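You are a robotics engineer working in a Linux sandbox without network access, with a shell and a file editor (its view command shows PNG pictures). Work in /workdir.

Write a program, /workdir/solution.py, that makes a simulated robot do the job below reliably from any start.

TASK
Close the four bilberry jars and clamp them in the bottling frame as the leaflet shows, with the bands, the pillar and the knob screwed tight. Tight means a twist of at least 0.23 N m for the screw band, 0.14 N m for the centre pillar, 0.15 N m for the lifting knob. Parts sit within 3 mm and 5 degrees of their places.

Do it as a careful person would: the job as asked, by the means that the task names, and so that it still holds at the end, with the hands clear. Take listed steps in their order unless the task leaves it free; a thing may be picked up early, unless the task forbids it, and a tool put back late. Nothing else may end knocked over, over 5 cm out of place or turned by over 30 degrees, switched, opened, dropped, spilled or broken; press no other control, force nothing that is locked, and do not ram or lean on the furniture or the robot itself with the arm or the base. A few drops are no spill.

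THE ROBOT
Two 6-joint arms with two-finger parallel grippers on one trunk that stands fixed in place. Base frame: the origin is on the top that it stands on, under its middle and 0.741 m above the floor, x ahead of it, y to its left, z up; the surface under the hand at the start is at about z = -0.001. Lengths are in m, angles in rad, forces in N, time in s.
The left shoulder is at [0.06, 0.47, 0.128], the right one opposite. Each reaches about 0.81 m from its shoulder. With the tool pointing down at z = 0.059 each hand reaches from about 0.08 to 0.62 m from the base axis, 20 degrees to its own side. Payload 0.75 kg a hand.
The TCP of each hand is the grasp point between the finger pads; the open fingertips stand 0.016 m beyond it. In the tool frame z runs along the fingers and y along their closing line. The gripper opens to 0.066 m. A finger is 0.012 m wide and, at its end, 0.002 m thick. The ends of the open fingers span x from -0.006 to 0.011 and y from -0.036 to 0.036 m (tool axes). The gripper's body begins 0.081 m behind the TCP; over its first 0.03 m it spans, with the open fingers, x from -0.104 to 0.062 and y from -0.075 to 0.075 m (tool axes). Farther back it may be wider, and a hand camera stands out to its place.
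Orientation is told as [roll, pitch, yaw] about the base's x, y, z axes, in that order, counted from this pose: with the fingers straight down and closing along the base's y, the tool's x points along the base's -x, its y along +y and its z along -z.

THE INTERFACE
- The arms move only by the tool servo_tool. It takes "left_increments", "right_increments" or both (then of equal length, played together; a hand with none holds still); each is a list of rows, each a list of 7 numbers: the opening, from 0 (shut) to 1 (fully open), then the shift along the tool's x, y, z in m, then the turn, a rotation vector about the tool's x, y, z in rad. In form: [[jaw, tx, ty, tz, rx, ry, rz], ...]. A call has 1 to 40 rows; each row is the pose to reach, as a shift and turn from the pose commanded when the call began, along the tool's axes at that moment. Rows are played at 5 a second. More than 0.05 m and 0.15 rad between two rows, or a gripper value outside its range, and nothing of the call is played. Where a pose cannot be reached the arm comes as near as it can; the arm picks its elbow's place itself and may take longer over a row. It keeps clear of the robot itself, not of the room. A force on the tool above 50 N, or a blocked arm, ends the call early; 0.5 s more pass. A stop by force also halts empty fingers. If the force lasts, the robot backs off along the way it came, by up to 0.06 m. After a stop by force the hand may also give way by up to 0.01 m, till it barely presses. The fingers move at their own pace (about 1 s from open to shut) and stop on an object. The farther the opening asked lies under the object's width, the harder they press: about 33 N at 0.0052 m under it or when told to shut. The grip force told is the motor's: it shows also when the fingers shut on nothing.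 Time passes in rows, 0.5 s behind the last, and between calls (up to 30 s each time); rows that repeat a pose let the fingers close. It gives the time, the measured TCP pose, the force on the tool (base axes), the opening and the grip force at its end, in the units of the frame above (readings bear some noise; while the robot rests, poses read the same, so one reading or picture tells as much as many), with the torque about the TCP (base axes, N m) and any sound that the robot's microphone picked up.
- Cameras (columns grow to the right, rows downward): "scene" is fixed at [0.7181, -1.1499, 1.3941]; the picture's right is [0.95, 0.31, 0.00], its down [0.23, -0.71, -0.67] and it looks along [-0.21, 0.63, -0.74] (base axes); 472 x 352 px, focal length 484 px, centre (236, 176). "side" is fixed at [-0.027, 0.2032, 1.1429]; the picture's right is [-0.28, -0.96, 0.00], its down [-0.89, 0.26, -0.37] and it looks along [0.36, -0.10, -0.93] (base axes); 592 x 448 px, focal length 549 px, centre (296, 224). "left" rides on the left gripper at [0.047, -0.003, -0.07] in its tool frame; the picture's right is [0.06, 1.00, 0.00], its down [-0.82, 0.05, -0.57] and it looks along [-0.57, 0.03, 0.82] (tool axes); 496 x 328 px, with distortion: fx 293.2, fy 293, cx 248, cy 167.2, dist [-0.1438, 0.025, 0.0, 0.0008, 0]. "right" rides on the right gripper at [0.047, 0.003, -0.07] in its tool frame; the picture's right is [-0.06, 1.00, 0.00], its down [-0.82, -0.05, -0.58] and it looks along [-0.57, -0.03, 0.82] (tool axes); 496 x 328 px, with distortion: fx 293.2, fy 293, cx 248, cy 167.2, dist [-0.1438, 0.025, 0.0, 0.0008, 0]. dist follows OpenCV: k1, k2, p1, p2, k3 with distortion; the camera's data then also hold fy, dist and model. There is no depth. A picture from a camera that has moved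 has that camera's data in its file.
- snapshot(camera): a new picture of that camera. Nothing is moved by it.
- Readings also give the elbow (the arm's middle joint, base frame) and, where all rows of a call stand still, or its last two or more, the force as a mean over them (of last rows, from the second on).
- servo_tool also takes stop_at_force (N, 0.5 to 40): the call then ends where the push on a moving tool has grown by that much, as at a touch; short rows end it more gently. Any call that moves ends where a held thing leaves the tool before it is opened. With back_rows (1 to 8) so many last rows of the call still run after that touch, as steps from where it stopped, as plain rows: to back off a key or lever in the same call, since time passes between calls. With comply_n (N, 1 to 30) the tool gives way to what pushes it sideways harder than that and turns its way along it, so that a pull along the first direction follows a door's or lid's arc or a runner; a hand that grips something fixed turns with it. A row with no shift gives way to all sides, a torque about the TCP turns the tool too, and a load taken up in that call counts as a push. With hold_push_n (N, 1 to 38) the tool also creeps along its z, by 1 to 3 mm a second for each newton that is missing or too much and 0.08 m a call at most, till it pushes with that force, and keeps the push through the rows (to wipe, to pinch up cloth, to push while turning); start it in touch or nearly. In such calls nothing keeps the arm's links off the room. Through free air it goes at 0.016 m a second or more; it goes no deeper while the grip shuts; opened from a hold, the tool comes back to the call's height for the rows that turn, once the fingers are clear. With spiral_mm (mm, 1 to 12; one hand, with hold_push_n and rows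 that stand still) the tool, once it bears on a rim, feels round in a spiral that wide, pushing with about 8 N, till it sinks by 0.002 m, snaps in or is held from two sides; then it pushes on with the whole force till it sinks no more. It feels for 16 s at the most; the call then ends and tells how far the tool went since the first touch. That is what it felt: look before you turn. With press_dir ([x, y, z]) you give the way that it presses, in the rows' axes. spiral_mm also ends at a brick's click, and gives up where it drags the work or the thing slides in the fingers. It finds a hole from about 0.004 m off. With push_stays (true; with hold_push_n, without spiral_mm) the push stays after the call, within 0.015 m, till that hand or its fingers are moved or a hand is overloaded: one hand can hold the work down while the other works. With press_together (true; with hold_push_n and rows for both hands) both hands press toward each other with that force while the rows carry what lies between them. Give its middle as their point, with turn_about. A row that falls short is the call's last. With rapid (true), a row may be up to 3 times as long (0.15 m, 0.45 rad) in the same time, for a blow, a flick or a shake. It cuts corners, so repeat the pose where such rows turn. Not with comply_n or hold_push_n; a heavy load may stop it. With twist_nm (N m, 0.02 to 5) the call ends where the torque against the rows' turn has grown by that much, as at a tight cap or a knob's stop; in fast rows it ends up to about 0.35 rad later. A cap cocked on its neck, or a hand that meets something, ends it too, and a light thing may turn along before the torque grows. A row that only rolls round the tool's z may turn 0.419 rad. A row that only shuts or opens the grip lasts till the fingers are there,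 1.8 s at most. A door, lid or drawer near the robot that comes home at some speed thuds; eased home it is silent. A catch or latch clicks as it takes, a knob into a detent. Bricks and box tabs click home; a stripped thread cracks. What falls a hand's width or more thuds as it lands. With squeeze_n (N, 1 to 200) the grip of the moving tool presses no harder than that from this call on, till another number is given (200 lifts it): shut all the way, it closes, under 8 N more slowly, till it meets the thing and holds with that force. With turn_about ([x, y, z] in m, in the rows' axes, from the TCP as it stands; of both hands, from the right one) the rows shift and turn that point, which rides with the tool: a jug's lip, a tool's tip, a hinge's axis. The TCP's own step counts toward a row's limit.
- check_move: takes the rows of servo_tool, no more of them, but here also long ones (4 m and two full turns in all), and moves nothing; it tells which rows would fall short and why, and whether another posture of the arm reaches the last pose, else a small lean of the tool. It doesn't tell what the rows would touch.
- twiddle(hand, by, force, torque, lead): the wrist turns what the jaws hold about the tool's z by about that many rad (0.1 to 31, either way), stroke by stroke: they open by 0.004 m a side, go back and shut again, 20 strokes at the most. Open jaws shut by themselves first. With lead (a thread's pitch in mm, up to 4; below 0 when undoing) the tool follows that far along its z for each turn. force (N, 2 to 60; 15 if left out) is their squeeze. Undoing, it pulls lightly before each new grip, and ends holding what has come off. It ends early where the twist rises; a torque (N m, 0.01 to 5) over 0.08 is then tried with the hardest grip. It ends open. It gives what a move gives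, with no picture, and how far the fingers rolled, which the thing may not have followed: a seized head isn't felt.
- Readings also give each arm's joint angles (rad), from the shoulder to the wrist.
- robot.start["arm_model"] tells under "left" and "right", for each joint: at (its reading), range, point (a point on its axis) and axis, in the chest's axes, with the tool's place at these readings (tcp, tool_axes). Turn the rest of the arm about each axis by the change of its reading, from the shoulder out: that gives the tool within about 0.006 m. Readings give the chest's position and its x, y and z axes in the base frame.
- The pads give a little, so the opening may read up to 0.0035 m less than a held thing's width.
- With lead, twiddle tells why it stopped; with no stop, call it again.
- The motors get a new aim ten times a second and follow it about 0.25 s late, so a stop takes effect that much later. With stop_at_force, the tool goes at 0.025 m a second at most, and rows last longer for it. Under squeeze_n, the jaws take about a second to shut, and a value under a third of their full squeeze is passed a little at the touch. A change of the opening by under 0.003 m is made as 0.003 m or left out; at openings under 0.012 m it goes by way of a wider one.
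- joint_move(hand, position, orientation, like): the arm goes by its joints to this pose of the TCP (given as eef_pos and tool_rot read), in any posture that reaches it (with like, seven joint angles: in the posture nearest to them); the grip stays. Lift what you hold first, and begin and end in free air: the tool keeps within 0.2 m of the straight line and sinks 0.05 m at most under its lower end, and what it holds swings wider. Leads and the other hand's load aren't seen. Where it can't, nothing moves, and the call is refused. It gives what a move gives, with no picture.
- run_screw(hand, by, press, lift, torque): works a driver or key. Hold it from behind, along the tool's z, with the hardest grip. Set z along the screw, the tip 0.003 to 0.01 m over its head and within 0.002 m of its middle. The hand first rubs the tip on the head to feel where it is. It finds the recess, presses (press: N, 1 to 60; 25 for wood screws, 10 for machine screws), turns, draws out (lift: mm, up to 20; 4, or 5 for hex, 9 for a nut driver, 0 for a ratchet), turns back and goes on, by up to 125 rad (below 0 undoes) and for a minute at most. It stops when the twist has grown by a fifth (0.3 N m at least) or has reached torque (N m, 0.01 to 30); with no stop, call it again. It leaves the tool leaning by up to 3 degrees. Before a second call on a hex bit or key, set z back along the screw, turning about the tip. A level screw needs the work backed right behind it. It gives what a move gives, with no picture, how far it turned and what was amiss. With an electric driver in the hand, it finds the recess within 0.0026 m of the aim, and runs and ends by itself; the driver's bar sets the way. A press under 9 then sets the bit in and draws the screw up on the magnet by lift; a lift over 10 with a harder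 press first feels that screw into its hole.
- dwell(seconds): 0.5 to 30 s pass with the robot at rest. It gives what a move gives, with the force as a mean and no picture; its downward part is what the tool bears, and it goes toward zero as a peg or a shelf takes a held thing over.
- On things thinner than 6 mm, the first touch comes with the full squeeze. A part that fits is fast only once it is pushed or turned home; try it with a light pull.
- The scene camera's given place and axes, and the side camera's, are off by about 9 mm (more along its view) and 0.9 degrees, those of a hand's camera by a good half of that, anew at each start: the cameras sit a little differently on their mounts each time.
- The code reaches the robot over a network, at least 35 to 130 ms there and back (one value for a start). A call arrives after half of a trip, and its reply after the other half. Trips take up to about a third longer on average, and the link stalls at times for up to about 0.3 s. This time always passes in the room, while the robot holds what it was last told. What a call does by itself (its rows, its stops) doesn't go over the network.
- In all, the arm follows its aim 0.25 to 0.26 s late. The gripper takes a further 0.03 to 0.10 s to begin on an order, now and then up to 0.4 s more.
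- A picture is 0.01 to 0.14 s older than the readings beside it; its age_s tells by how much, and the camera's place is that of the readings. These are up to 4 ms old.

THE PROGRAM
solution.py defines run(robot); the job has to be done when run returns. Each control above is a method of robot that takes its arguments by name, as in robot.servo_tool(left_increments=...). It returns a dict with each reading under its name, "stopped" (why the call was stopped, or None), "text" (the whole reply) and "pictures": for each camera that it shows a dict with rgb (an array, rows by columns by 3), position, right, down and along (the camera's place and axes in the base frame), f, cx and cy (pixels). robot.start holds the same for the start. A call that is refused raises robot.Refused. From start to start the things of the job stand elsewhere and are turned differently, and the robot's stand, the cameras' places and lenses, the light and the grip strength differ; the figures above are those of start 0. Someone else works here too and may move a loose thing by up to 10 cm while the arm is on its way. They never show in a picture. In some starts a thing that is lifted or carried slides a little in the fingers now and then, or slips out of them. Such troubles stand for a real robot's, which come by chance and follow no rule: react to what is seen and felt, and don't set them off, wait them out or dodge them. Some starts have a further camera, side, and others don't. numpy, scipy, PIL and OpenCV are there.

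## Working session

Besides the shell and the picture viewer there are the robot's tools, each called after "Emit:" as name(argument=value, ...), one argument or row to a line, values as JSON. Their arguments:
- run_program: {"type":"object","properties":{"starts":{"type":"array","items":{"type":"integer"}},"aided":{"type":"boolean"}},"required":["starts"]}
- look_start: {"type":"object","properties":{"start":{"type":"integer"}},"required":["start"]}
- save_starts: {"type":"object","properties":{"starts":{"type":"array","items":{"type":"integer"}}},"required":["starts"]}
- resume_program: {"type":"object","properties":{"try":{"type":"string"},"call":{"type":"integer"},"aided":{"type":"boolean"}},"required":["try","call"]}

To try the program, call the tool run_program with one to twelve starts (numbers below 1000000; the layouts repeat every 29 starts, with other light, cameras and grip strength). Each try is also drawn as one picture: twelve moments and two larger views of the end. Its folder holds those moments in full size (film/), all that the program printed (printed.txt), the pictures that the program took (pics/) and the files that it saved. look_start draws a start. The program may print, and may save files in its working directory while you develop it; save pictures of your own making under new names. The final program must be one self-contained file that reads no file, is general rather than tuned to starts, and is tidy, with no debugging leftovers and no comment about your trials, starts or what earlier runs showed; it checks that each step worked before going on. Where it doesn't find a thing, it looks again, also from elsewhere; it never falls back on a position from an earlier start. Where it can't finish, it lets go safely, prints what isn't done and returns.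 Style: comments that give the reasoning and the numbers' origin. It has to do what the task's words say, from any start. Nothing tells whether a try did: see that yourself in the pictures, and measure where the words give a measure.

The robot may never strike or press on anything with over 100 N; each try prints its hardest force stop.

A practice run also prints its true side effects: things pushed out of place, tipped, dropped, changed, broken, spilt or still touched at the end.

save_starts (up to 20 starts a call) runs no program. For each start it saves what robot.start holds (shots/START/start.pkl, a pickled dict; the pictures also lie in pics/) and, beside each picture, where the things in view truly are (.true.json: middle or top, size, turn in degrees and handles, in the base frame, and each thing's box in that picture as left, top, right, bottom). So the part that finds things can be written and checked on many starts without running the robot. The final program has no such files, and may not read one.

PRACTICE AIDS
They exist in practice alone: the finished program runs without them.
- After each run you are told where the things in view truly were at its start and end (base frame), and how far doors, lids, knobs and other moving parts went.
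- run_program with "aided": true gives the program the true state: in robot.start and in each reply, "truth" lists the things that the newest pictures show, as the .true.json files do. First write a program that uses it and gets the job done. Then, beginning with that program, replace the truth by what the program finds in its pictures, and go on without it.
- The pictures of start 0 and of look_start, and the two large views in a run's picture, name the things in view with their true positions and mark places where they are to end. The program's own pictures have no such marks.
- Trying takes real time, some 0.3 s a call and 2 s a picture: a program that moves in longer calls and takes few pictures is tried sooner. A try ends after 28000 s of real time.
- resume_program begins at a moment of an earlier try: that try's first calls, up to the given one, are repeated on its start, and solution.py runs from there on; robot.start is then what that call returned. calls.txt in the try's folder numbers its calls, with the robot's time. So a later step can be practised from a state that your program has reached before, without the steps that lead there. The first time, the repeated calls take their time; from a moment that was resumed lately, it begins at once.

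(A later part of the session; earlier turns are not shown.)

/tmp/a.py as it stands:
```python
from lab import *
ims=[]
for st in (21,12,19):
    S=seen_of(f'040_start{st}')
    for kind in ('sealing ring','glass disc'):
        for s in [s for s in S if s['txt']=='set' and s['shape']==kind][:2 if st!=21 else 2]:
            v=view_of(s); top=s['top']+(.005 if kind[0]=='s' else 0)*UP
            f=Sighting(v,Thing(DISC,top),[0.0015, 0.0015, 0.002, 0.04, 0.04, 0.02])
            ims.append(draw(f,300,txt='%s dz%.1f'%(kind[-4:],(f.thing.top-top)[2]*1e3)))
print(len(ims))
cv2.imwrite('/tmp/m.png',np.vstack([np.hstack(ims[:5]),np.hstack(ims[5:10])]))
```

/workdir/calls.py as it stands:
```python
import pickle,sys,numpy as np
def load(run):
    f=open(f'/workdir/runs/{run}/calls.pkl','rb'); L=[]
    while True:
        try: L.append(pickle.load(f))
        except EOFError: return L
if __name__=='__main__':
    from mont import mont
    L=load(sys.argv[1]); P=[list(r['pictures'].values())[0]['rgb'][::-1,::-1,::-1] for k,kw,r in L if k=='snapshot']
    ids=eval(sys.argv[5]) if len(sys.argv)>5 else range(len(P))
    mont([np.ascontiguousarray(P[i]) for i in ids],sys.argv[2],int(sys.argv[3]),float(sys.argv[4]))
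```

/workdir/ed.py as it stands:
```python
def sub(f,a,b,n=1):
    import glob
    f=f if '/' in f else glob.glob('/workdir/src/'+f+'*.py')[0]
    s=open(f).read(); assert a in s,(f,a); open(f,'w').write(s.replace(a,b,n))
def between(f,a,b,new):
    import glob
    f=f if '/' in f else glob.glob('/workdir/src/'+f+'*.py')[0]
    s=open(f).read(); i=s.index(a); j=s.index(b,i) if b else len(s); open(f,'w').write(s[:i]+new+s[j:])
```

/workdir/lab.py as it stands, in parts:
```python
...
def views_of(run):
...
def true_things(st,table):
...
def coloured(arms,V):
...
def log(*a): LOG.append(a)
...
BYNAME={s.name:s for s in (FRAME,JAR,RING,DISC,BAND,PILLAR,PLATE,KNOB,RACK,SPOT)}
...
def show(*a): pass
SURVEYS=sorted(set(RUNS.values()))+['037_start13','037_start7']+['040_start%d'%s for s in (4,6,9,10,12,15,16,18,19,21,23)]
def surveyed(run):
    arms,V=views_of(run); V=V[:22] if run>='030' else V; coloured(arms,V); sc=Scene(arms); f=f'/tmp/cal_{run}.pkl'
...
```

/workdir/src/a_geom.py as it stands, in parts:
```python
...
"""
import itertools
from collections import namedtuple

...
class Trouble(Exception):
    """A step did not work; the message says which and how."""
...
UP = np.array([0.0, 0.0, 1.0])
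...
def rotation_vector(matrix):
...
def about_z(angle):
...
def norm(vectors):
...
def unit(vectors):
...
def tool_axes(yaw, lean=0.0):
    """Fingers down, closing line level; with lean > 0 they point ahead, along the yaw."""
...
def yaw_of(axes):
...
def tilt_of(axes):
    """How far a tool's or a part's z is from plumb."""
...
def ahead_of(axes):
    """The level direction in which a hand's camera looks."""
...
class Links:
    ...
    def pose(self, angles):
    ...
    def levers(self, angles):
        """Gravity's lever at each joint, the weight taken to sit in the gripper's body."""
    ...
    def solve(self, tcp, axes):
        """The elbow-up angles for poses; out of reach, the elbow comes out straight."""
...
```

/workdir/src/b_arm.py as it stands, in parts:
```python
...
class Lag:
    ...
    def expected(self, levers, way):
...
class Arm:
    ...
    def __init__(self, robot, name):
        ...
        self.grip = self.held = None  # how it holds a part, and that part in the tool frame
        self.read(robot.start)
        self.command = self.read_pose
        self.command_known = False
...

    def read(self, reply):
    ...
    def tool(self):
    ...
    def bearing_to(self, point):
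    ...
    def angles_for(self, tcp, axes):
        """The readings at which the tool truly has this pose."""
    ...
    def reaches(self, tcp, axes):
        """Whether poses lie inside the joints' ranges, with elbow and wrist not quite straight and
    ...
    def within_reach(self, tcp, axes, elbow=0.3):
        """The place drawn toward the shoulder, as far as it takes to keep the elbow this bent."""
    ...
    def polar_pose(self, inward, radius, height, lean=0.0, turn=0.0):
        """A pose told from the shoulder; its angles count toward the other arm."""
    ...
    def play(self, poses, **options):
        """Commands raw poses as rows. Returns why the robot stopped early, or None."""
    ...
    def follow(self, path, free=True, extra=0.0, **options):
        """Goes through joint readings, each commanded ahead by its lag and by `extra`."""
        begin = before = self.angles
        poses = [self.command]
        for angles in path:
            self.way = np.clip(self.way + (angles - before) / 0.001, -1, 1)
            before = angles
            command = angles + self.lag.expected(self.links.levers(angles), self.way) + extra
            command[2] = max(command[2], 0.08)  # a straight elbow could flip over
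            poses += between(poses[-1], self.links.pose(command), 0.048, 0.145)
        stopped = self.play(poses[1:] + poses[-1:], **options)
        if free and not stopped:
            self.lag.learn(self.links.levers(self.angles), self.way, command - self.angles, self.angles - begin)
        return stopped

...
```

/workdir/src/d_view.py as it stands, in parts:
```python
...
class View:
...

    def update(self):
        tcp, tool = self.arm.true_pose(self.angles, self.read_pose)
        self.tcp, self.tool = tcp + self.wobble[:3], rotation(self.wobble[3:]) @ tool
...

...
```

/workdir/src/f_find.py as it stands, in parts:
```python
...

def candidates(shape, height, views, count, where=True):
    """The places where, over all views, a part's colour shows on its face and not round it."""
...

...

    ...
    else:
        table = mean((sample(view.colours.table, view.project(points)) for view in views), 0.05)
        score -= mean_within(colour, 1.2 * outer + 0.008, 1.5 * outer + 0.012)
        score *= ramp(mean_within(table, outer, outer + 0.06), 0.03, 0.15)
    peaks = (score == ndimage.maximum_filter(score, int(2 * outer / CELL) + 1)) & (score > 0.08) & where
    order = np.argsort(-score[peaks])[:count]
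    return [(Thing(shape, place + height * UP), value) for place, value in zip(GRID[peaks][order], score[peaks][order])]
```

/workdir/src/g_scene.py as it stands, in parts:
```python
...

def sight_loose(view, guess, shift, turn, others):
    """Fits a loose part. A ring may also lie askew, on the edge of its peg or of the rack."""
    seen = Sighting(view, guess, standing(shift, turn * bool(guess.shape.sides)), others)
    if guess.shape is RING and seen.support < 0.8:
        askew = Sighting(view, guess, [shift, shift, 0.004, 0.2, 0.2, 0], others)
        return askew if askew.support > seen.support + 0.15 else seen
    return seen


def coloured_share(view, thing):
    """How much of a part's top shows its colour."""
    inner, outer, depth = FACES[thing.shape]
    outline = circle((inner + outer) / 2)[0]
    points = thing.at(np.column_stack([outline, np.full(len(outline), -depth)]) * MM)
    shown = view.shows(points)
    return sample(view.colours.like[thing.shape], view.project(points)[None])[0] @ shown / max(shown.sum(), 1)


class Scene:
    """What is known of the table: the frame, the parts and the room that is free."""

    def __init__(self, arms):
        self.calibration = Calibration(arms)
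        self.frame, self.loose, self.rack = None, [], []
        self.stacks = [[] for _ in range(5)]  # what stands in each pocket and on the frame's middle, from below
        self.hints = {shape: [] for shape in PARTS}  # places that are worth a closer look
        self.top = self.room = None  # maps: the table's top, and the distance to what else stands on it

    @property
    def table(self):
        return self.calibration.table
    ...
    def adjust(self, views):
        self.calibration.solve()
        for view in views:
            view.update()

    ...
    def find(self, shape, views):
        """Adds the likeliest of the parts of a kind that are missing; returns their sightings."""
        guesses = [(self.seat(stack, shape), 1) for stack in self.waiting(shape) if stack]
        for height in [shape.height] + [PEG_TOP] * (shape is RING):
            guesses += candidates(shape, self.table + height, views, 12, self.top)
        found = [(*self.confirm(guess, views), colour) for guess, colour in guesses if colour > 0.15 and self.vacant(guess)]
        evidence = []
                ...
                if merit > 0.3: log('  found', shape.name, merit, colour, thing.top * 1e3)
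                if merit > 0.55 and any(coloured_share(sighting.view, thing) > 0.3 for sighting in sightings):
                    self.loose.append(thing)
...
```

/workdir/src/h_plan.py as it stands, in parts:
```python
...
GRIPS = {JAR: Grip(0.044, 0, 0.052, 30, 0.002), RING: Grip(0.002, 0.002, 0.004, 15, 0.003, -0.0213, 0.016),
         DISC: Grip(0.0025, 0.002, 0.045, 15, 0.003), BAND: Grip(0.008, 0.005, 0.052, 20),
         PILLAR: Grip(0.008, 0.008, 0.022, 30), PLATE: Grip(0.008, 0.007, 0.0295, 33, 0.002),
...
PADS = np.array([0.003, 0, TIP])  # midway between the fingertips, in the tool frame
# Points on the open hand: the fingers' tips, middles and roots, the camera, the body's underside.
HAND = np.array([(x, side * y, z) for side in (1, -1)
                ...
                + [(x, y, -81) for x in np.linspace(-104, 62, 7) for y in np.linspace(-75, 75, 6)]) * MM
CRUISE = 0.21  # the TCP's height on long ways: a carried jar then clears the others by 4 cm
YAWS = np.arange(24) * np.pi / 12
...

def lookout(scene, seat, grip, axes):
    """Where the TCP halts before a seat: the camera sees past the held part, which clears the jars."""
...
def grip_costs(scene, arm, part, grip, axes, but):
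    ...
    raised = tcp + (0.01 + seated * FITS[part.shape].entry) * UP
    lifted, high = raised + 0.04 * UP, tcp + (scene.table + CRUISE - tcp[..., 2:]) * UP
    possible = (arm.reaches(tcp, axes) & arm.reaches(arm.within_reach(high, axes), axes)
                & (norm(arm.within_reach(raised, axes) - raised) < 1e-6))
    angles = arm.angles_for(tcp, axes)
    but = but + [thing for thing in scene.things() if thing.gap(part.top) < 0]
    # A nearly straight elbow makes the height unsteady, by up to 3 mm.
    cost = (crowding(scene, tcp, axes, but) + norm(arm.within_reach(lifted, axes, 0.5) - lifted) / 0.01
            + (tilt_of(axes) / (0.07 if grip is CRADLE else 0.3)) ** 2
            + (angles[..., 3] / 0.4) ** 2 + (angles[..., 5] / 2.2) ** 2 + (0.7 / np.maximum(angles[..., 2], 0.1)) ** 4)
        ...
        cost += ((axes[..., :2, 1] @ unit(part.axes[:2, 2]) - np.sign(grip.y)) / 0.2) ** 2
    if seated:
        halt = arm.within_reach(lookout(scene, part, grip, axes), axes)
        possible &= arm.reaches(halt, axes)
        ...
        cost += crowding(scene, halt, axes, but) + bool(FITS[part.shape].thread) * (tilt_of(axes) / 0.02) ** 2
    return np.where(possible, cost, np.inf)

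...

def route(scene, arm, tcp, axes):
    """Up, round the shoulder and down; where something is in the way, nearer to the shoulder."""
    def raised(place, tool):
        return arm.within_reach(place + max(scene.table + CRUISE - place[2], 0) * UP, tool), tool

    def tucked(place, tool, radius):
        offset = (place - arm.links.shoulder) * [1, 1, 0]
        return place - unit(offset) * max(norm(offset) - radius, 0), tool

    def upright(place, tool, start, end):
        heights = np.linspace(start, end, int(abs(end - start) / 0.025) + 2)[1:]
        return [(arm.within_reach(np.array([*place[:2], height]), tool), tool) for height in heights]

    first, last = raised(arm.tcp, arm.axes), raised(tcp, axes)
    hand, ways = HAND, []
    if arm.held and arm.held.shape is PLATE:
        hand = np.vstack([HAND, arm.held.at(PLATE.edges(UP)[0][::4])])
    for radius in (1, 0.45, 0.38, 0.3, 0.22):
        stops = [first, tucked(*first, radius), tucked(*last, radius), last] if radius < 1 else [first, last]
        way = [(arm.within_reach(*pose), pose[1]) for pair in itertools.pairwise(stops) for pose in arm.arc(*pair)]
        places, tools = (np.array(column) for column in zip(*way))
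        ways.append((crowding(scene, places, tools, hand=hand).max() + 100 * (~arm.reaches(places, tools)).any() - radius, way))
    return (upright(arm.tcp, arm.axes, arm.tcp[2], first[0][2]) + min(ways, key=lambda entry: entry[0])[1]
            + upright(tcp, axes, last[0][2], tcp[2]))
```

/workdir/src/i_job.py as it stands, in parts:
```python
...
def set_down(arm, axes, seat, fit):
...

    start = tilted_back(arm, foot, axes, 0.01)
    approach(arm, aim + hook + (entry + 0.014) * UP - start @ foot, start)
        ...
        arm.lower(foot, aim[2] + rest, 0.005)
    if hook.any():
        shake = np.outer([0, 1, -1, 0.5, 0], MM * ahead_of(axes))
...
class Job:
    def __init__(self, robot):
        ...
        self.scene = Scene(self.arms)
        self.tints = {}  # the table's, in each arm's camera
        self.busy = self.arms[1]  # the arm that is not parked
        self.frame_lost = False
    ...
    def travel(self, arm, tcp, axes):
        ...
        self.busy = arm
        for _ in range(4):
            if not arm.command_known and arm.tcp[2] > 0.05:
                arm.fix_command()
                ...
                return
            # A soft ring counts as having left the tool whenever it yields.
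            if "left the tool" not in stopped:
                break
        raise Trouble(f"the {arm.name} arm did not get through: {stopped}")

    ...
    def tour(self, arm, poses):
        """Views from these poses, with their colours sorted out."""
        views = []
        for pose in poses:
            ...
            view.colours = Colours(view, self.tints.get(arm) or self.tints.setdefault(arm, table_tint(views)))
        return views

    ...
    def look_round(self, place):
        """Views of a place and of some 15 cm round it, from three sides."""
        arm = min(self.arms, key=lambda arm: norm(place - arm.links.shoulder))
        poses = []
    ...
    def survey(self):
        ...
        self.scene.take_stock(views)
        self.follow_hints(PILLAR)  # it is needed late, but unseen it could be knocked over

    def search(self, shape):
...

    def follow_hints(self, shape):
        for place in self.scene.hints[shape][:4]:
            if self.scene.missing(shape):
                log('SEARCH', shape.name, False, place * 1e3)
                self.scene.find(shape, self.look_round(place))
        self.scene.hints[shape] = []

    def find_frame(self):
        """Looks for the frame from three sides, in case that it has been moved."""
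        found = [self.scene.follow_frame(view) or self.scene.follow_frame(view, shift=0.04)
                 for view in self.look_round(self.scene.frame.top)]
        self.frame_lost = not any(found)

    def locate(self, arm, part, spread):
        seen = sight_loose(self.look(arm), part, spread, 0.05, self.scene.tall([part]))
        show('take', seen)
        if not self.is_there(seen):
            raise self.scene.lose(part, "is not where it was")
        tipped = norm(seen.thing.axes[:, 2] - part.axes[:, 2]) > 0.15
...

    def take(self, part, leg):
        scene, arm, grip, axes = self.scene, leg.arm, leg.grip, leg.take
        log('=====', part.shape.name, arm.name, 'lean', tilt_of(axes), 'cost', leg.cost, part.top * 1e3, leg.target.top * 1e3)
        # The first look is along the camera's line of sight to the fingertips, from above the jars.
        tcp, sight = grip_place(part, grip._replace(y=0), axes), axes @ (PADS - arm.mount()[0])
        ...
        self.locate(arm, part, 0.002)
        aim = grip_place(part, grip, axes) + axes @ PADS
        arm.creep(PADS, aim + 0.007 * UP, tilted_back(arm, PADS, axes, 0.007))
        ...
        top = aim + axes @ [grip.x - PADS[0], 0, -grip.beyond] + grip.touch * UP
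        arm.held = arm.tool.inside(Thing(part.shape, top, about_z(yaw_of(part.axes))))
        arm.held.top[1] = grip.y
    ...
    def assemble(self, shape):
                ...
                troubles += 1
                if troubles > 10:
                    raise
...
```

View /tmp/m.png

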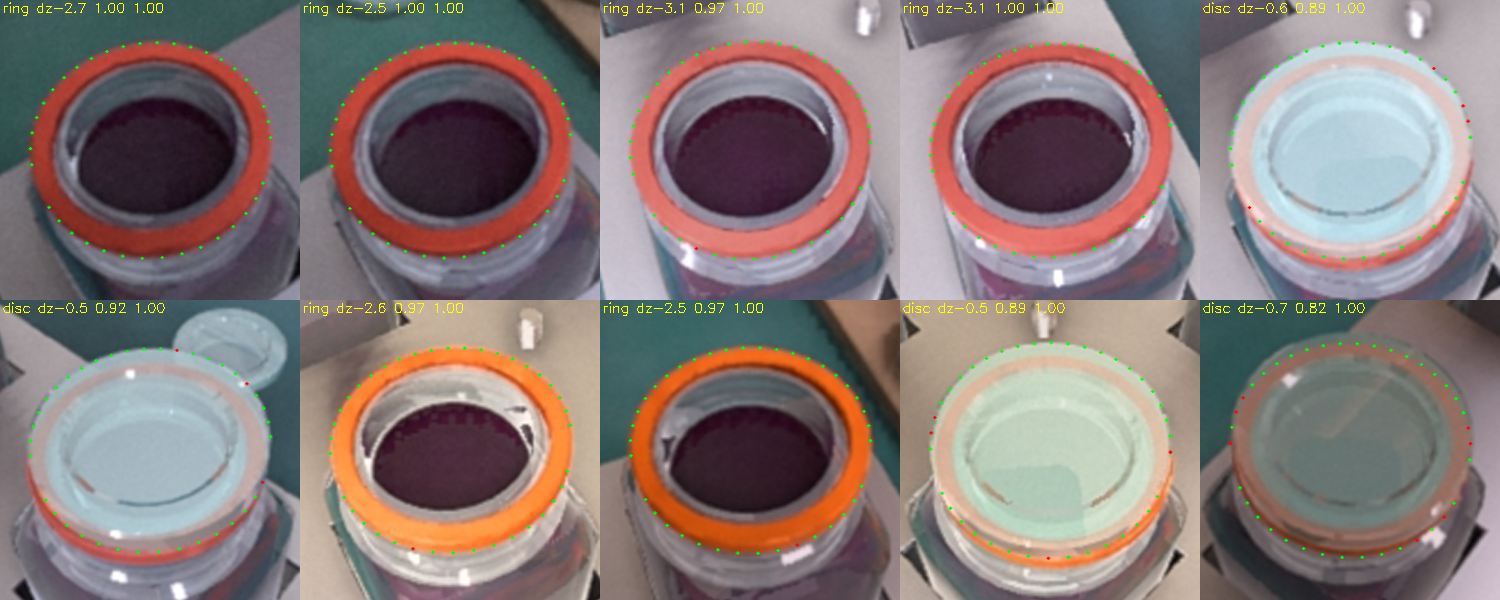

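```bash
cd /workdir && python3 - <<'E'
from ed import *
# imports
sub('a','import itertools\n','import functools\nimport itertools\n')
# colours lazily
sub('d','''    def update(self):
        tcp, tool''','''    @functools.cached_property
    def colours(self):
        return Colours(self, self.arm.table_tint)

    def update(self):
        tcp, tool''')
sub('b','''        self.read(robot.start)
''','''        self.table_tint = None  # as its camera shows it
        self.read(robot.start)
''')
# pace
between('b','        begin = before = self.angles\n','        stopped = self.play(poses[1:]','''        begin = before = self.angles
        poses, command = [self.command], self.links.solve(*self.command)
        for angles in path:
            self.way = np.clip(self.way + (angles - before) / 0.001, -1, 1)
            before, last = angles, command
            command = angles + self.lag.expected(self.links.levers(angles), self.way) + extra
            command[2] = max(command[2], 0.08)  # a straight elbow could flip over
            # A nearly straight elbow makes the torque of a brisk move read as a large force.
            pace = [0.08, 0.15 * np.sin(np.clip(min(command[2], last[2]), 0.2, 1.5))]
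            for step in np.linspace(last, command, int((abs(command - last)[1:3] / pace).max()) + 2)[1:]:
                poses += between(poses[-1], self.links.pose(step), 0.048, 0.145)
''')
# hand
between('h','# Points on the open hand','CRUISE =','''# Points on the open hand: the fingers' tips, middles and roots, the camera, and the underside of
# the body, which is a cross of the fingers' rail and a long block.
HAND = np.array([(x, side * y, z) for side in (1, -1) for xs, y, z in
                 [((-6, 11), 36, 16), ((-14, 15), 49, -15), ((-22, 22), 62, -48), ((47, 60), 20, -68),
                  ((-30, 0, 30), 75, -81), ((-35, 35), 50, -81), (range(-118, 63, 30), 24, -81)] for x in xs]) * MM
''')
sub('h','''def lookout(scene''','''def first_look(scene, part, grip, axes):
    """Where the TCP halts before a loose part: above the jars, and back along the camera's line
    of sight to the fingertips, which lies 0.47 rad off the tool's axis."""
    tcp = grip_place(part, grip._replace(y=0), axes)
    rise = np.maximum(scene.table + 0.135 - tcp[..., 2:], 0.05)
    return tcp + rise * UP - np.minimum(rise * np.tan(0.47 + tilt_of(axes))[..., None], 0.08) * ahead_of(axes)


def cruising(scene, arm, tcp, axes):
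    """The place over a pose from which a long way starts, with the elbow well bent."""
    return arm.within_reach(tcp + np.maximum(scene.table + CRUISE - tcp[..., 2:], 0) * UP, axes, 0.55)


def lookout(scene''')
between('h','    lifted, high = raised','    angles = arm.angles_for(tcp, axes)\n    but','''    lifted = raised + 0.04 * UP
    halt = arm.within_reach((lookout if seated else first_look)(scene, part, grip, axes), axes)
    possible = (arm.reaches(tcp, axes) & arm.reaches(halt, axes) & (norm(arm.within_reach(raised, axes) - raised) < 1e-6)
                & arm.reaches(cruising(scene, arm, tcp, axes), axes) & arm.reaches(cruising(scene, arm, halt, axes), axes))
''')
sub('h','''    cost = (crowding(scene, tcp, axes, but) + norm(arm.within_reach(lifted, axes, 0.5) - lifted) / 0.01
''','''    cost = (crowding(scene, tcp, axes, but) + crowding(scene, halt, axes, but)
            + norm(arm.within_reach(lifted, axes, 0.5) - lifted) / 0.01
''')
between('h','    if seated:\n','    return np.where(possible','''    if seated and FITS[part.shape].thread:  # the wrist's roll does the screwing, so its axis should stand plumb
        cost += (tilt_of(axes) / 0.02) ** 2
''')
between('h','    def raised(place, tool):','    def tucked','')
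between('h','    def upright(place','    hand, ways = HAND','''    def upright(start, end):
        return between(start, end, 0.025, 1)

    tcp = arm.within_reach(tcp, axes)
    first, last = (cruising(scene, arm, arm.tcp, arm.axes), arm.axes), (cruising(scene, arm, tcp, axes), axes)
''')
sub('h','''    def upright(start, end):
        return between(start, end, 0.025, 1)

''','')
sub('h','way = [(arm.within_reach(*pose), pose[1])','way = [(arm.within_reach(*pose, 0.55), pose[1])')
between('h','    return (upright(arm.tcp',None,'''    way = min(ways, key=lambda entry: entry[0])[1]
    return between((arm.tcp, arm.axes), first, 0.025, 1) + way + between(last, (tcp, axes), 0.025, 1)


''')
# scene
between('g','def sight_loose','class Scene','''def sight_loose(view, guess, shift, turn, others):
    """Fits a loose part. A ring may also lie askew, on the edge of its peg or of the rack;
    seen nearly edge on, though, any reddish line would pass for it."""
    seen = Sighting(view, guess, standing(shift, turn * bool(guess.shape.sides)), others)
    if guess.shape is RING and seen.support < 0.8:
        askew = Sighting(view, guess, [shift, shift, 0.004, 0.2, 0.2, 0], others)
        facing = askew.thing.axes[:, 2] @ unit(view.eye - askew.thing.top)
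        if askew.support > seen.support + 0.15 and facing > 0.4 and tilt_of(askew.thing.axes) < 0.7:
            return askew
    return seen


def coloured_share(seen, like=None):
    """How much of a part's top shows its own colour, or that of another kind."""
    inner, outer, depth = FACES[seen.thing.shape]
    outline = circle((inner + outer) / 2)[0]
    points = seen.thing.at(np.column_stack([outline, np.full(len(outline), -depth)]) * MM)
    shown, colour = seen.view.shows(points, seen.others), seen.view.colours.like[like or seen.thing.shape]
    return sample(colour, seen.view.project(points)[None])[0] @ shown / max(shown.sum(), 1)


def is_there(seen, enough=0.55):
    """Whether a sighting shows its part: by most of its edges, or by some and its colour."""
    # A bare ring on a jar has a disc's outline, but the glass would veil the rubber and the berries.
    if seen.thing.shape is DISC and coloured_share(seen, JAR) + coloured_share(seen, RING) > 0.15:
        return False
    return seen.support >= enough or (seen.support > 0.3 and coloured_share(seen) > 0.4)


''')
between('g','        guesses = [(self.seat(stack','        found = [','''        lost = self.hints[shape] if self.stacks[0] else []
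        guesses = [(seat, 0.2) for seat in [self.seat(stack, shape) for stack in self.waiting(shape) if stack]
                   if any(seat.gap(place) < 0.03 for place in lost)]
        grounds = [(shape.height, self.top)] + [(PEG_TOP, self.top)] * (shape is RING)
        if lost and shape in (RING, DISC, BAND, KNOB):
            grounds += [(FRAME.height + shape.height, self.frame.gap(GRID) < 0)]
        for height, where in grounds:
            guesses += candidates(shape, self.table + height, views, 12, where, where is self.top)
''')
sub('g','if merit > 0.55 and any(coloured_share(sighting.view, thing) > 0.3 for sighting in sightings):','if merit > 0.55 and any(coloured_share(seen) > 0.3 for seen in sightings) and is_there(sightings[0], 0):')
sub('f','def candidates(shape, height, views, count, where=True):','def candidates(shape, height, views, count, where=True, by_table=True):')
sub('f','''        table = mean((sample(view.colours.table, view.project(points)) for view in views), 0.05)
        score -= mean_within(colour, 1.2 * outer + 0.008, 1.5 * outer + 0.012)
''','''        score -= mean_within(colour, 1.2 * outer + 0.008, 1.5 * outer + 0.012)
    if by_table:
        table = mean((sample(view.colours.table, view.project(points)) for view in views), 0.05)
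''')
sub('f','    if by_table:','    if by_table and shape is not PILLAR:')
# job
sub('i','''        self.tints = {}  # the table's, in each arm's camera
''','')
between('i','        for view in views:\n            view.colours','        return views','''        arm.table_tint = arm.table_tint or table_tint(views)
''')
sub('i','''        """Views from these poses, with their colours sorted out."""
''','')
between('i','        arm = min(self.arms, key=lambda arm: norm(place','    def survey','''        arm, turns = min(self.arms, key=lambda arm: norm(place - arm.links.shoulder)), np.linspace(-2.4, 2.4, 17)
        axes = tool_axes(arm.bearing_to(place) + turns)
        tcp = cruising(self.scene, arm, place * [1, 1, 0] - 0.11 * ahead_of(axes), axes)
        costs = crowding(self.scene, tcp, axes) + 100 * ~arm.reaches(tcp, axes) + turns**2 / 2
        chosen = []
        for _ in range(3):
            chosen.append(costs.argmin())
            costs += 5 * (abs(turns - turns[chosen[-1]]) < 0.8)
        return self.tour(arm, [(tcp[k], axes[k]) for k in sorted(chosen)])

''')
between('i','            # A soft ring counts as having','        raise Trouble(f"the {arm.name} arm did not','')
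sub('i','''        for _ in range(4):
            if not arm.command_known and''','''        # Not every stop has a cause: a soft ring counts as having left the tool whenever it yields.
        for _ in range(4):
            if not arm.command_known and''')
between('i','    def locate(self','    def take(self','''    def locate(self, arm, part, axes, shift, turn):
        """Measures a loose part anew, and returns the tool's axes, squared with its flats if it has any."""
        seen = sight_loose(self.look(arm), part, shift, turn, self.scene.tall([part]))
        show('take', seen)
        if not is_there(seen):
            raise self.scene.lose(part, "is not where it was")
        change = rotation_vector(seen.thing.axes @ part.axes.T)
        part.become(seen.thing)
        if norm(change) > 0.15:
            raise Trouble(f"the {part.shape.name} needs another grip")
        return about_z(change[2]) @ axes

''')
between('i',"        # The first look is along",'        aim = grip_place(part, grip, axes) + axes @ PADS','''        self.travel(arm, first_look(scene, part, grip, axes), axes)
        axes = self.locate(arm, part, axes, 0.005, 0.2)
        arm.grip, arm.opening = grip, grip.gape
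        approach(arm, grip_place(part, grip, axes) + (grip.touch + grip.beyond + 0.012) * UP, axes)
        axes = self.locate(arm, part, axes, 0.002, 0.05)
''')
sub('i','arm.held = arm.tool.inside(Thing(part.shape, top, about_z(yaw_of(part.axes))))','arm.held = arm.tool.inside(Thing(part.shape, top, about_z(yaw_of(arm.axes) + np.pi / 2)))')
sub('i','''        if not self.is_there(seen):
            raise Trouble(f"the {part.shape.name} does not show''','''        if not is_there(seen, 0.42 if part.shape is KNOB else 0.55):
            raise Trouble(f"the {part.shape.name} does not show''')
sub('i','self.is_there(','is_there(',9)
between('i','    start = tilted_back(arm, foot, axes, 0.01)','    if hook.any():','''    def sink(level, passed, radii):
        """Lowers the part toward a level, and stirs it while it rests on a rim above `passed`."""
        for radius in (0, *radii):
            if radius:
                log('  STIR', radius)
                arm.stir(foot, aim, radius, 16, True)
            arm.lower(foot, aim[2] + level, 0.005 if level == rest else 0.001)
            if height() < passed:
                return True
        return False

    start = tilted_back(arm, foot, axes, 0.01)
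    approach(arm, aim + hook + (entry + 0.014) * UP - start @ foot, start)
    arm.creep(foot, aim + hook + (entry + 0.009) * UP, start)
    arm.centre(foot, aim + hook + entry * UP, 0.0005 if fit.entry else 0.005)
    if sink(inside, max(entry - 0.0025, inside + 0.002), (0.004, 0.006, 0.008) if fit.entry else ()) and inside > rest:
        if inside > rest + 0.004:
            arm.creep(foot, np.array([*arm.tool.at(foot)[:2], aim[2] + rest + 0.003]), axes, 0.01)
        sink(rest, rest + 0.0035, (0.003, 0.005))
''')
sub('i','if troubles > 10:','if troubles > 15:')
sub('h','DISC: Grip(0.0025, 0.002,','DISC: Grip(0.0025, 0.003,')
E
cat > src/j_run.py <<'E'


def run(robot):
    job, failures = Job(robot), (Trouble, Stuck, robot.Refused)
    try:
        job.survey()
        for shape in PARTS:
            job.assemble(shape)
    except failures as failure:
        lacking = [f"{len(stacks)} x {shape.name}" for shape in PARTS if (stacks := job.scene.waiting(shape))]
        print(f"Not done, because {failure}. Still to be fitted: {', '.join(lacking)}.")
    try:
        job.free_hand()
        job.park()
    except failures as failure:
        print(f"The hands are not clear, because {failure}.")
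E
cat > x/r.py <<'E'
def run(robot): work(Job(Rec(robot)),True)
E
cat >> lab.py <<'E'
def stock(run):
    f=f'/tmp/stock_{run}.pkl'
    class P(pickle.Pickler):
        def persistent_id(s,o):
            if isinstance(o,Fake): return 'robot'
            if isinstance(o,Shape): return o.name
            if isinstance(o,type) and globals().get(o.__name__) is o: return 'class '+o.__name__
    class U(pickle.Unpickler):
        def persistent_load(s,p): return None if p=='robot' else globals()[p[6:]] if p.startswith('class ') else BYNAME[p]
    if not os.path.exists(f):
        st=int(run.split('start')[1])%29; arms,V=views_of(run); V=V[:22] if run>='030' else V; coloured(arms,V); sc=Scene(arms)
        for a in arms: assert sc.calibrate([v for v in V if v.arm is a])
        sc.adjust(V); sc.take_stock(V)
        for t in true_things(st,sc.table):
            if t.shape is not FRAME and sc.missing(t.shape) and min(norm((l.top-t.top)[:2]) for l in sc.loose)>.02: sc.loose.append(t)
        P(open(f,'wb')).dump((sc,arms))
    return U(open(f,'rb')).load()
E
cat > /tmp/plan.py <<'E'
from lab import *
from multiprocessing import Pool
def at(a,p,R):
    a.angles=a.angles_for(p,R); a.read_pose=a.links.pose(a.angles)
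def f(run):
    sc,arms=stock(run); o=[]; rows=[0]
    def go(a,p,R,txt):
        w=route(sc,a,p,R); P,A=(np.array(c) for c in zip(*w)); bad=(~a.reaches(P,A)).sum(); hi=P[:,2]>sc.table+.13; cr=crowding(sc,P[hi],A[hi]).max()
        if bad or cr>8: o.append('%s!r%dc%d'%(txt,bad,cr))
        at(a,*w[-1]); rows[0]+=len(w)
    for a in arms: at(a,*a.polar_pose(*PARKED))
    def leg_(part,leg,seated):
        a=leg.arm; n=part.shape.name.split()[-1][:4]
        for b in arms:
            if b is not a: go(b,*b.polar_pose(*PARKED),'park')
        if leg.cost>15: o.append('%s%s:%d/l%.1f'%(n,'' if seated else '~',min(leg.cost,999),tilt_of(leg.take)))
        go(a,first_look(sc,part,leg.grip,leg.take),leg.take,n+'L'); at(a,a.within_reach(grip_place(part,leg.grip,leg.take)+.05*UP,leg.take),leg.take); sc.loose.remove(part)
        go(a,lookout(sc,leg.target,leg.grip,leg.put) if seated else grip_place(leg.target,leg.grip,leg.put)+.04*UP,leg.put,n+'P')
    for sh in PARTS:
        while sc.waiting(sh) and sc.lying(sh):
            part,stack=next_pair(sc,arms,sh); seat=sc.seat(stack,sh)
            if leg:=detour(sc,arms,part,seat):
                leg_(part,leg,False); part=leg.target; part.axes=about_z(yaw_of(leg.put)+np.pi/2); sc.loose.append(part)
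            leg_(part,best_leg(sc,arms,part,GRIPS[sh],seat),True); stack.append(seat)
    return '%s %d %s'%(run.split('start')[1],rows[0],' '.join(o))
cv2.setNumThreads(1)
with Pool(2) as p:
    for r in p.imap(f,SURVEYS): print(r,flush=True)
E
time OMP_NUM_THREADS=1 timeout 570 python3 - < /tmp/plan.py
```

```text
2 1299 
27 1586 jar~:29/l0.6 ringP!r0c49 discP!r0c56 bandP!r0c123 park!r0c123 bandP!r0c123 park!r0c123 bandP!r0c123 park!r0c123
0 1208 ring~:26/l0.2 band:31/l0.1
1 1243 discP!r0c20
11 1342 ringP!r0c72 park!r0c72 ring~:61/l0.3
14 1366 discL!r0c72 discP!r0c123 band:15/l0.0
17 1336 
20 1189 
22 1268 disc:15/l0.7
25 1443 jar~:124/l0.1 jarP!r0c39 band:30/l0.1
26 1226 discP!r0c11 band:32/l0.1
3 1072 
5 1517 ringP!r0c14 park!r0c14 ringP!r0c93 park!r0c93 discP!r0c10 park!r0c10 bandP!r0c40 park!r0c35 bandP!r0c35 park!r0c35 bandP!r0c35 park!r0c35 bandP!r0c8 park!r0c8
8 1480 ring~:39/l0.3 disc:15/l0.7
13 1227 bandP!r0c35
7 1253 jarL!r0c13 jarP!r0c98 ringP!r0c14 ringL!r0c14 ringP!r0c14 ringL!r0c14 discP!r0c18
4 1440 
6 1402 ring~:29/l0.2
real	9m30.017s
user	0m0.388s
sys	0m0.074s
```

```bash
cd /workdir && (OMP_NUM_THREADS=1 python3 -c "
from lab import *
for r in SURVEYS: stock(r)" >/tmp/st.txt 2>&1 &) ; python3 - <<'E'
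s=open('/tmp/plan.py').read()
s=s.replace("        at(a,*w[-1])","""        if cr>30 and len(ims)<2:
            k=np.flatnonzero(hi)[crowding(sc,P[hi],A[hi]).argmax()]; im=cv2.resize(np.where(sc.room[...,None]>0,[255,255,255],[150,150,150]).astype('u1'),None,fx=2,fy=2)
            px=lambda p:tuple(int(x) for x in ((p-GRID[0,0])[1::-1]/CELL*2))
            for t in sc.things(): cv2.circle(im,px(t.top),int(t.shape.width/CELL),(0,150,0),1)
            for p_ in P: cv2.circle(im,px(p_),2,(255,0,0),-1)
            for p_ in P[k]+HAND@A[k].T: cv2.circle(im,px(p_),1,(0,0,255),-1)
            cv2.circle(im,px(np.zeros(3)),15,(0,0,0),2); cv2.circle(im,px(a.links.shoulder),5,(0,0,0),-1)
            im=np.ascontiguousarray(im[::-1,::-1][60:,130:-130]); cv2.putText(im,run+txt,(5,20),0,.6,(0,0,200),2); ims.append(im)
        at(a,*w[-1])""").replace("o=[];","o=[]; ims=[];").replace("    for sh in PARTS:\n","    for sh in PARTS:\n        if ims: break\n").replace("    return '%s %d","    return ims[0]\n    return '%s %d")
s=s[:s.index('with Pool')]+"""I=[f(r) for r in ['007_start27','008_start11','008_start14','008_start5','037_start7','037_start13']]
cv2.imwrite('/tmp/m.png',np.vstack([np.hstack(I[:3]),np.hstack(I[3:])]))"""
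open('/tmp/a.py','w').write(s)
E
time OMP_NUM_THREADS=1 python3 - < /tmp/a.py
```

```text
real	1m33.397s
user	1m32.188s
sys	0m0.067s
```

View /tmp/m.png

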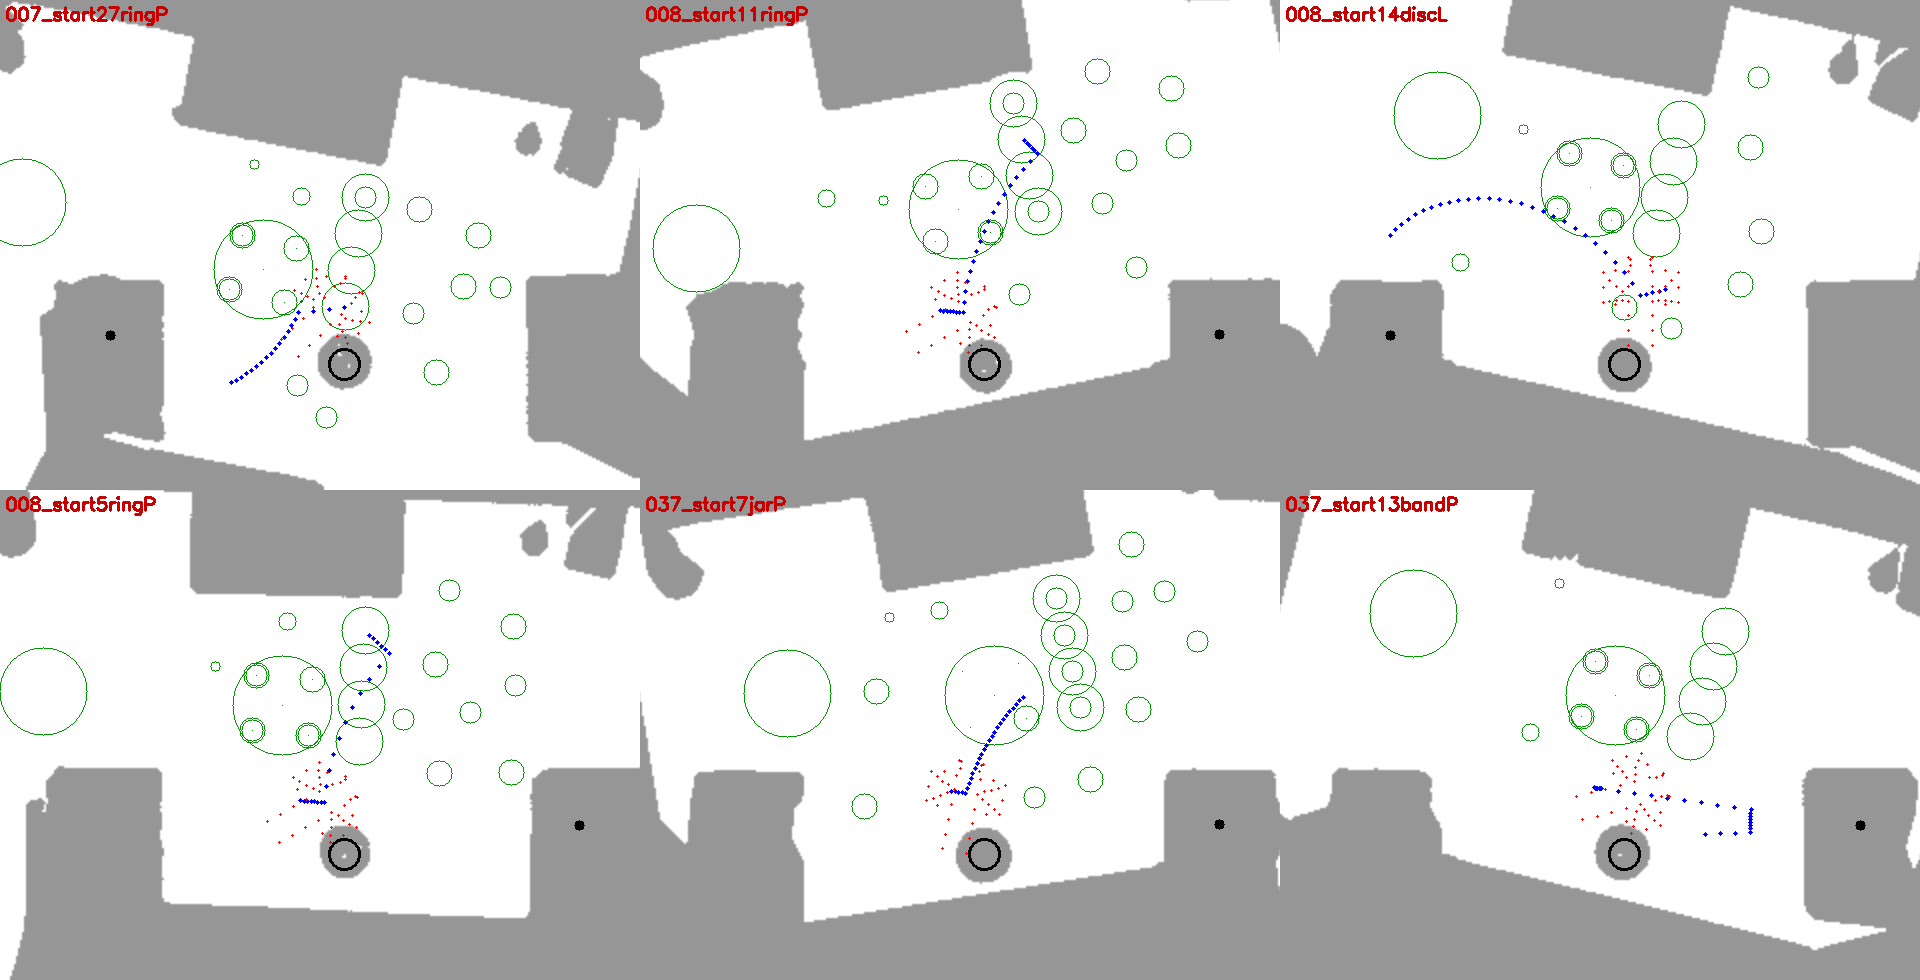

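```bash
cd /workdir; python3 mont.py /tmp/m.png 2 2 shots/27/pics/000_scene.png shots/11/pics/000_scene.png
```

```text
(no output)
```

View /tmp/m.png

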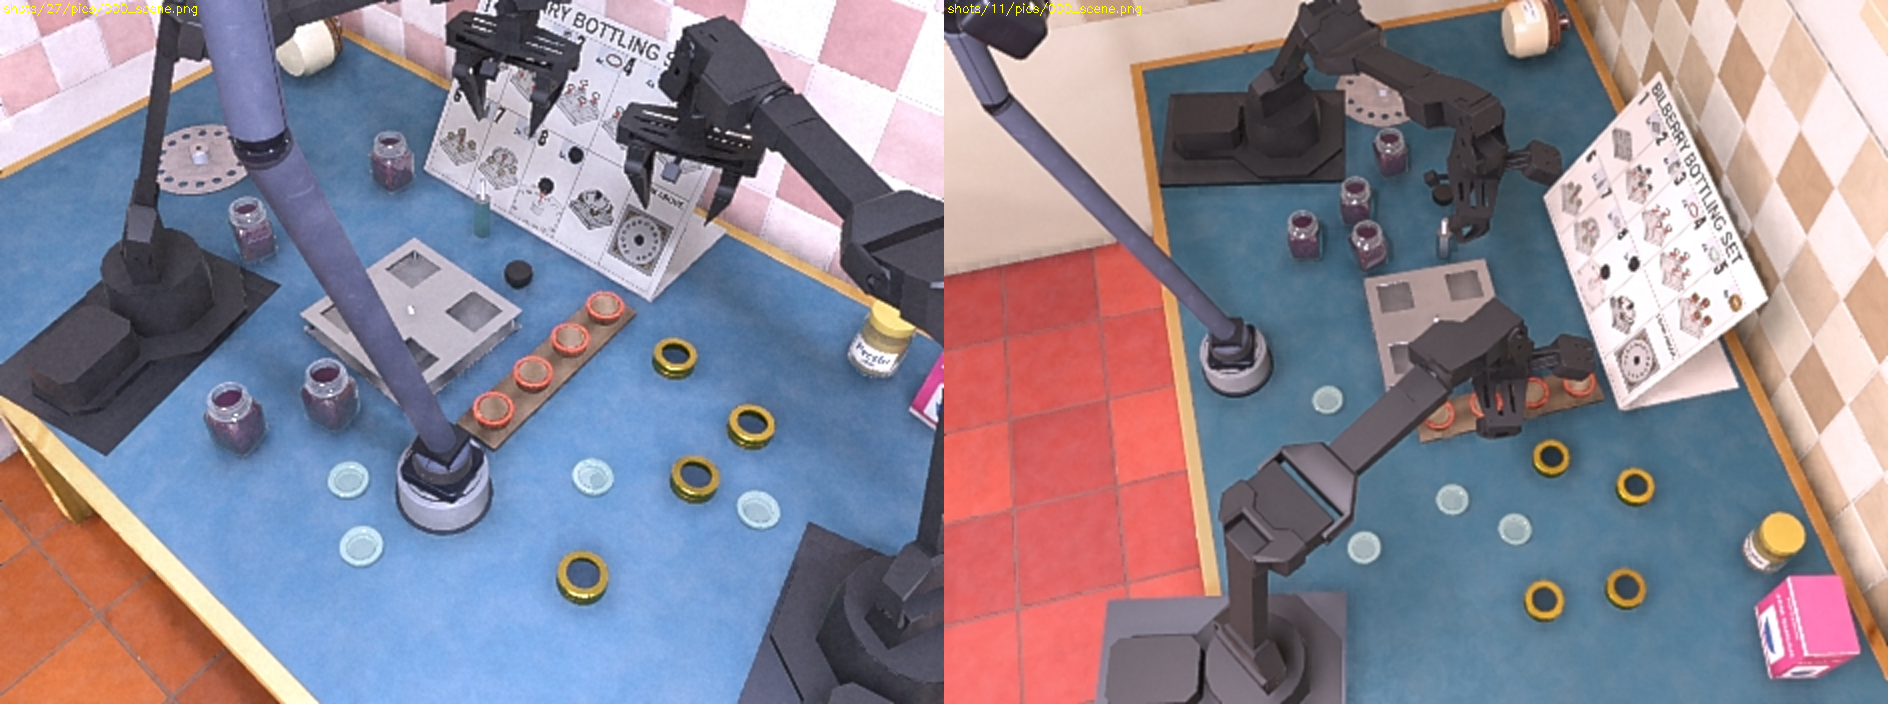

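```bash
cd /workdir && python3 - <<'E'
from ed import *
between('h','def route(',None,'''def route(scene, arm, tcp, axes):
    """Up, round the shoulder and down. Where something is in the way, the hand keeps nearer to
    the shoulder, or does its turning on the spot: first, last, or in the open."""
    def tucked(place, tool, radius):
        offset = (place - arm.links.shoulder) * [1, 1, 0]
        return place - unit(offset) * max(norm(offset) - radius, 0), tool

    def cost(way):
        places, tools = (np.array(column) for column in zip(*way))
        return crowding(scene, places, tools, hand=hand).max() + 100 * (~arm.reaches(places, tools)).any()

    tcp, hand, ways = arm.within_reach(tcp, axes), HAND, []
    if arm.held and arm.held.shape is PLATE:
        hand = np.vstack([HAND, arm.held.at(PLATE.edges(UP)[0][::4])])
    first, last = (cruising(scene, arm, arm.tcp, arm.axes), arm.axes), (cruising(scene, arm, tcp, axes), axes)
    in_the_open = arm.polar_pose(1.0, 0.3, scene.table + CRUISE)[0]
    for radius, turning in itertools.product((1, 0.42, 0.32, 0.22), range(4)):
        leave, arrive = tucked(*first, radius), tucked(*last, radius)
        spots = [[], [leave[0]], [arrive[0]], [in_the_open]][turning]
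        stops = [first, leave, *((spot, pose[1]) for spot in spots for pose in (first, last)), arrive, last]
        way = [(arm.within_reach(*pose, 0.55), pose[1]) for pair in itertools.pairwise(stops) for pose in arm.arc(*pair)]
        ways.append((cost(way), way))
        if ways[-1][0] < cost([first, last]) + 1:
            break
    way = min(ways, key=lambda entry: entry[0] + 0.02 * len(entry[1]))[1]
    return between((arm.tcp, arm.axes), first, 0.025, 1) + way + between(last, (tcp, axes), 0.025, 1)


''')
sub('h','''    possible = (arm.reaches(tcp, axes) & arm.reaches(halt, axes) & (norm(arm.within_reach(raised, axes) - raised) < 1e-6)
                & arm.reaches(cruising(scene, arm, tcp, axes), axes) & arm.reaches(cruising(scene, arm, halt, axes), axes))
''','''    places = np.array([tcp, halt, cruising(scene, arm, tcp, axes), cruising(scene, arm, halt, axes)])
    possible = arm.reaches(places, axes).all(0) & (norm(arm.within_reach(raised, axes) - raised) < 1e-6)
''')
sub('h','''    cost = (crowding(scene, tcp, axes, but) + crowding(scene, halt, axes, but)
            + norm(arm.within_reach(lifted, axes, 0.5) - lifted) / 0.01
''','''    cost = (crowding(scene, places, axes, but).max(0) + norm(arm.within_reach(lifted, axes, 0.5) - lifted) / 0.01
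''')
E
cat /tmp/st.txt; ls /tmp/stock_* | wc -l; time OMP_NUM_THREADS=1 timeout 570 python3 - < /tmp/plan.py
```

```text
24
2 1455 
27 1758 jar~:29/l0.6 discP!r0c56 band~:22/l0.8 bandP!r0c123 park!r0c123 band~:15/l0.7 band~:22/l0.8 bandP!r0c123 park!r0c123
0 1366 ring~:26/l0.2 band:31/l0.1
1 1404 
11 1511 ring~:61/l0.3
14 1556 band:15/l0.0
17 1446 
20 1367 
22 1438 disc:15/l0.7
25 1553 jar~:123/l0.0 jarL!r0c123 jarP!r0c8 band:30/l0.1
26 1419 band:32/l0.1
3 1147 
5 1726 
8 1670 ring~:39/l0.3 disc:15/l0.7
13 1402 
7 1373 
real	9m30.013s
user	0m0.310s
sys	0m0.045s
```

```bash
cd /workdir && python3 - <<'E'
from ed import *
sub('i','''        self.follow_hints(PILLAR)  # it is needed late, but unseen it could be knocked over
''','''        if closer := [view for shape in PARTS for view in self.follow_hints(shape)]:
            self.scene.map_room(views + closer)
''')
between('i','    def follow_hints','    def find_frame','''    def follow_hints(self, shape):
        views = []
        for place in self.scene.hints[shape][:4]:
            if self.scene.missing(shape):
                log('SEARCH', shape.name, False, place * 1e3)
                views += self.look_round(place)
                self.scene.find(shape, views[-3:])
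        self.scene.hints[shape] = []
        return views

''')
s=open('/tmp/a.py').read()
s=s.replace("len(ims)<2","len(ims)<3").replace("if ims: break","pass").replace("return ims[0]","return ims").replace("ims.append(im)","ims.append(im); print(txt,a.name,P[0],P[k],P[-1],yaw_of(A[[0,k,-1]]),tilt_of(A[k]))")
s=s[:s.index('I=[f(r)')]+"cv2.imwrite('/tmp/m.png',np.hstack(f('007_start27')))"
open('/tmp/a.py','w').write(s)
E
python3 - < /tmp/a.py
```

```text
discP left [-0.11  0.04  0.09] [-0.08  0.1   0.21] [0.11 0.31 0.14] [-1.31 -1.31 -1.05] 0.3000000000000005
bandP right [ 0.26 -0.26  0.09] [-0.03  0.04  0.21] [-0.06  0.18  0.06] [-1.31  1.05  1.05] 0.8000000000000002
park right [-0.06  0.17  0.08] [-0.05  0.1   0.21] [ 0.26 -0.47  0.3 ] [ 1.05  1.05 -0.  ] 0.8000000000000002
```

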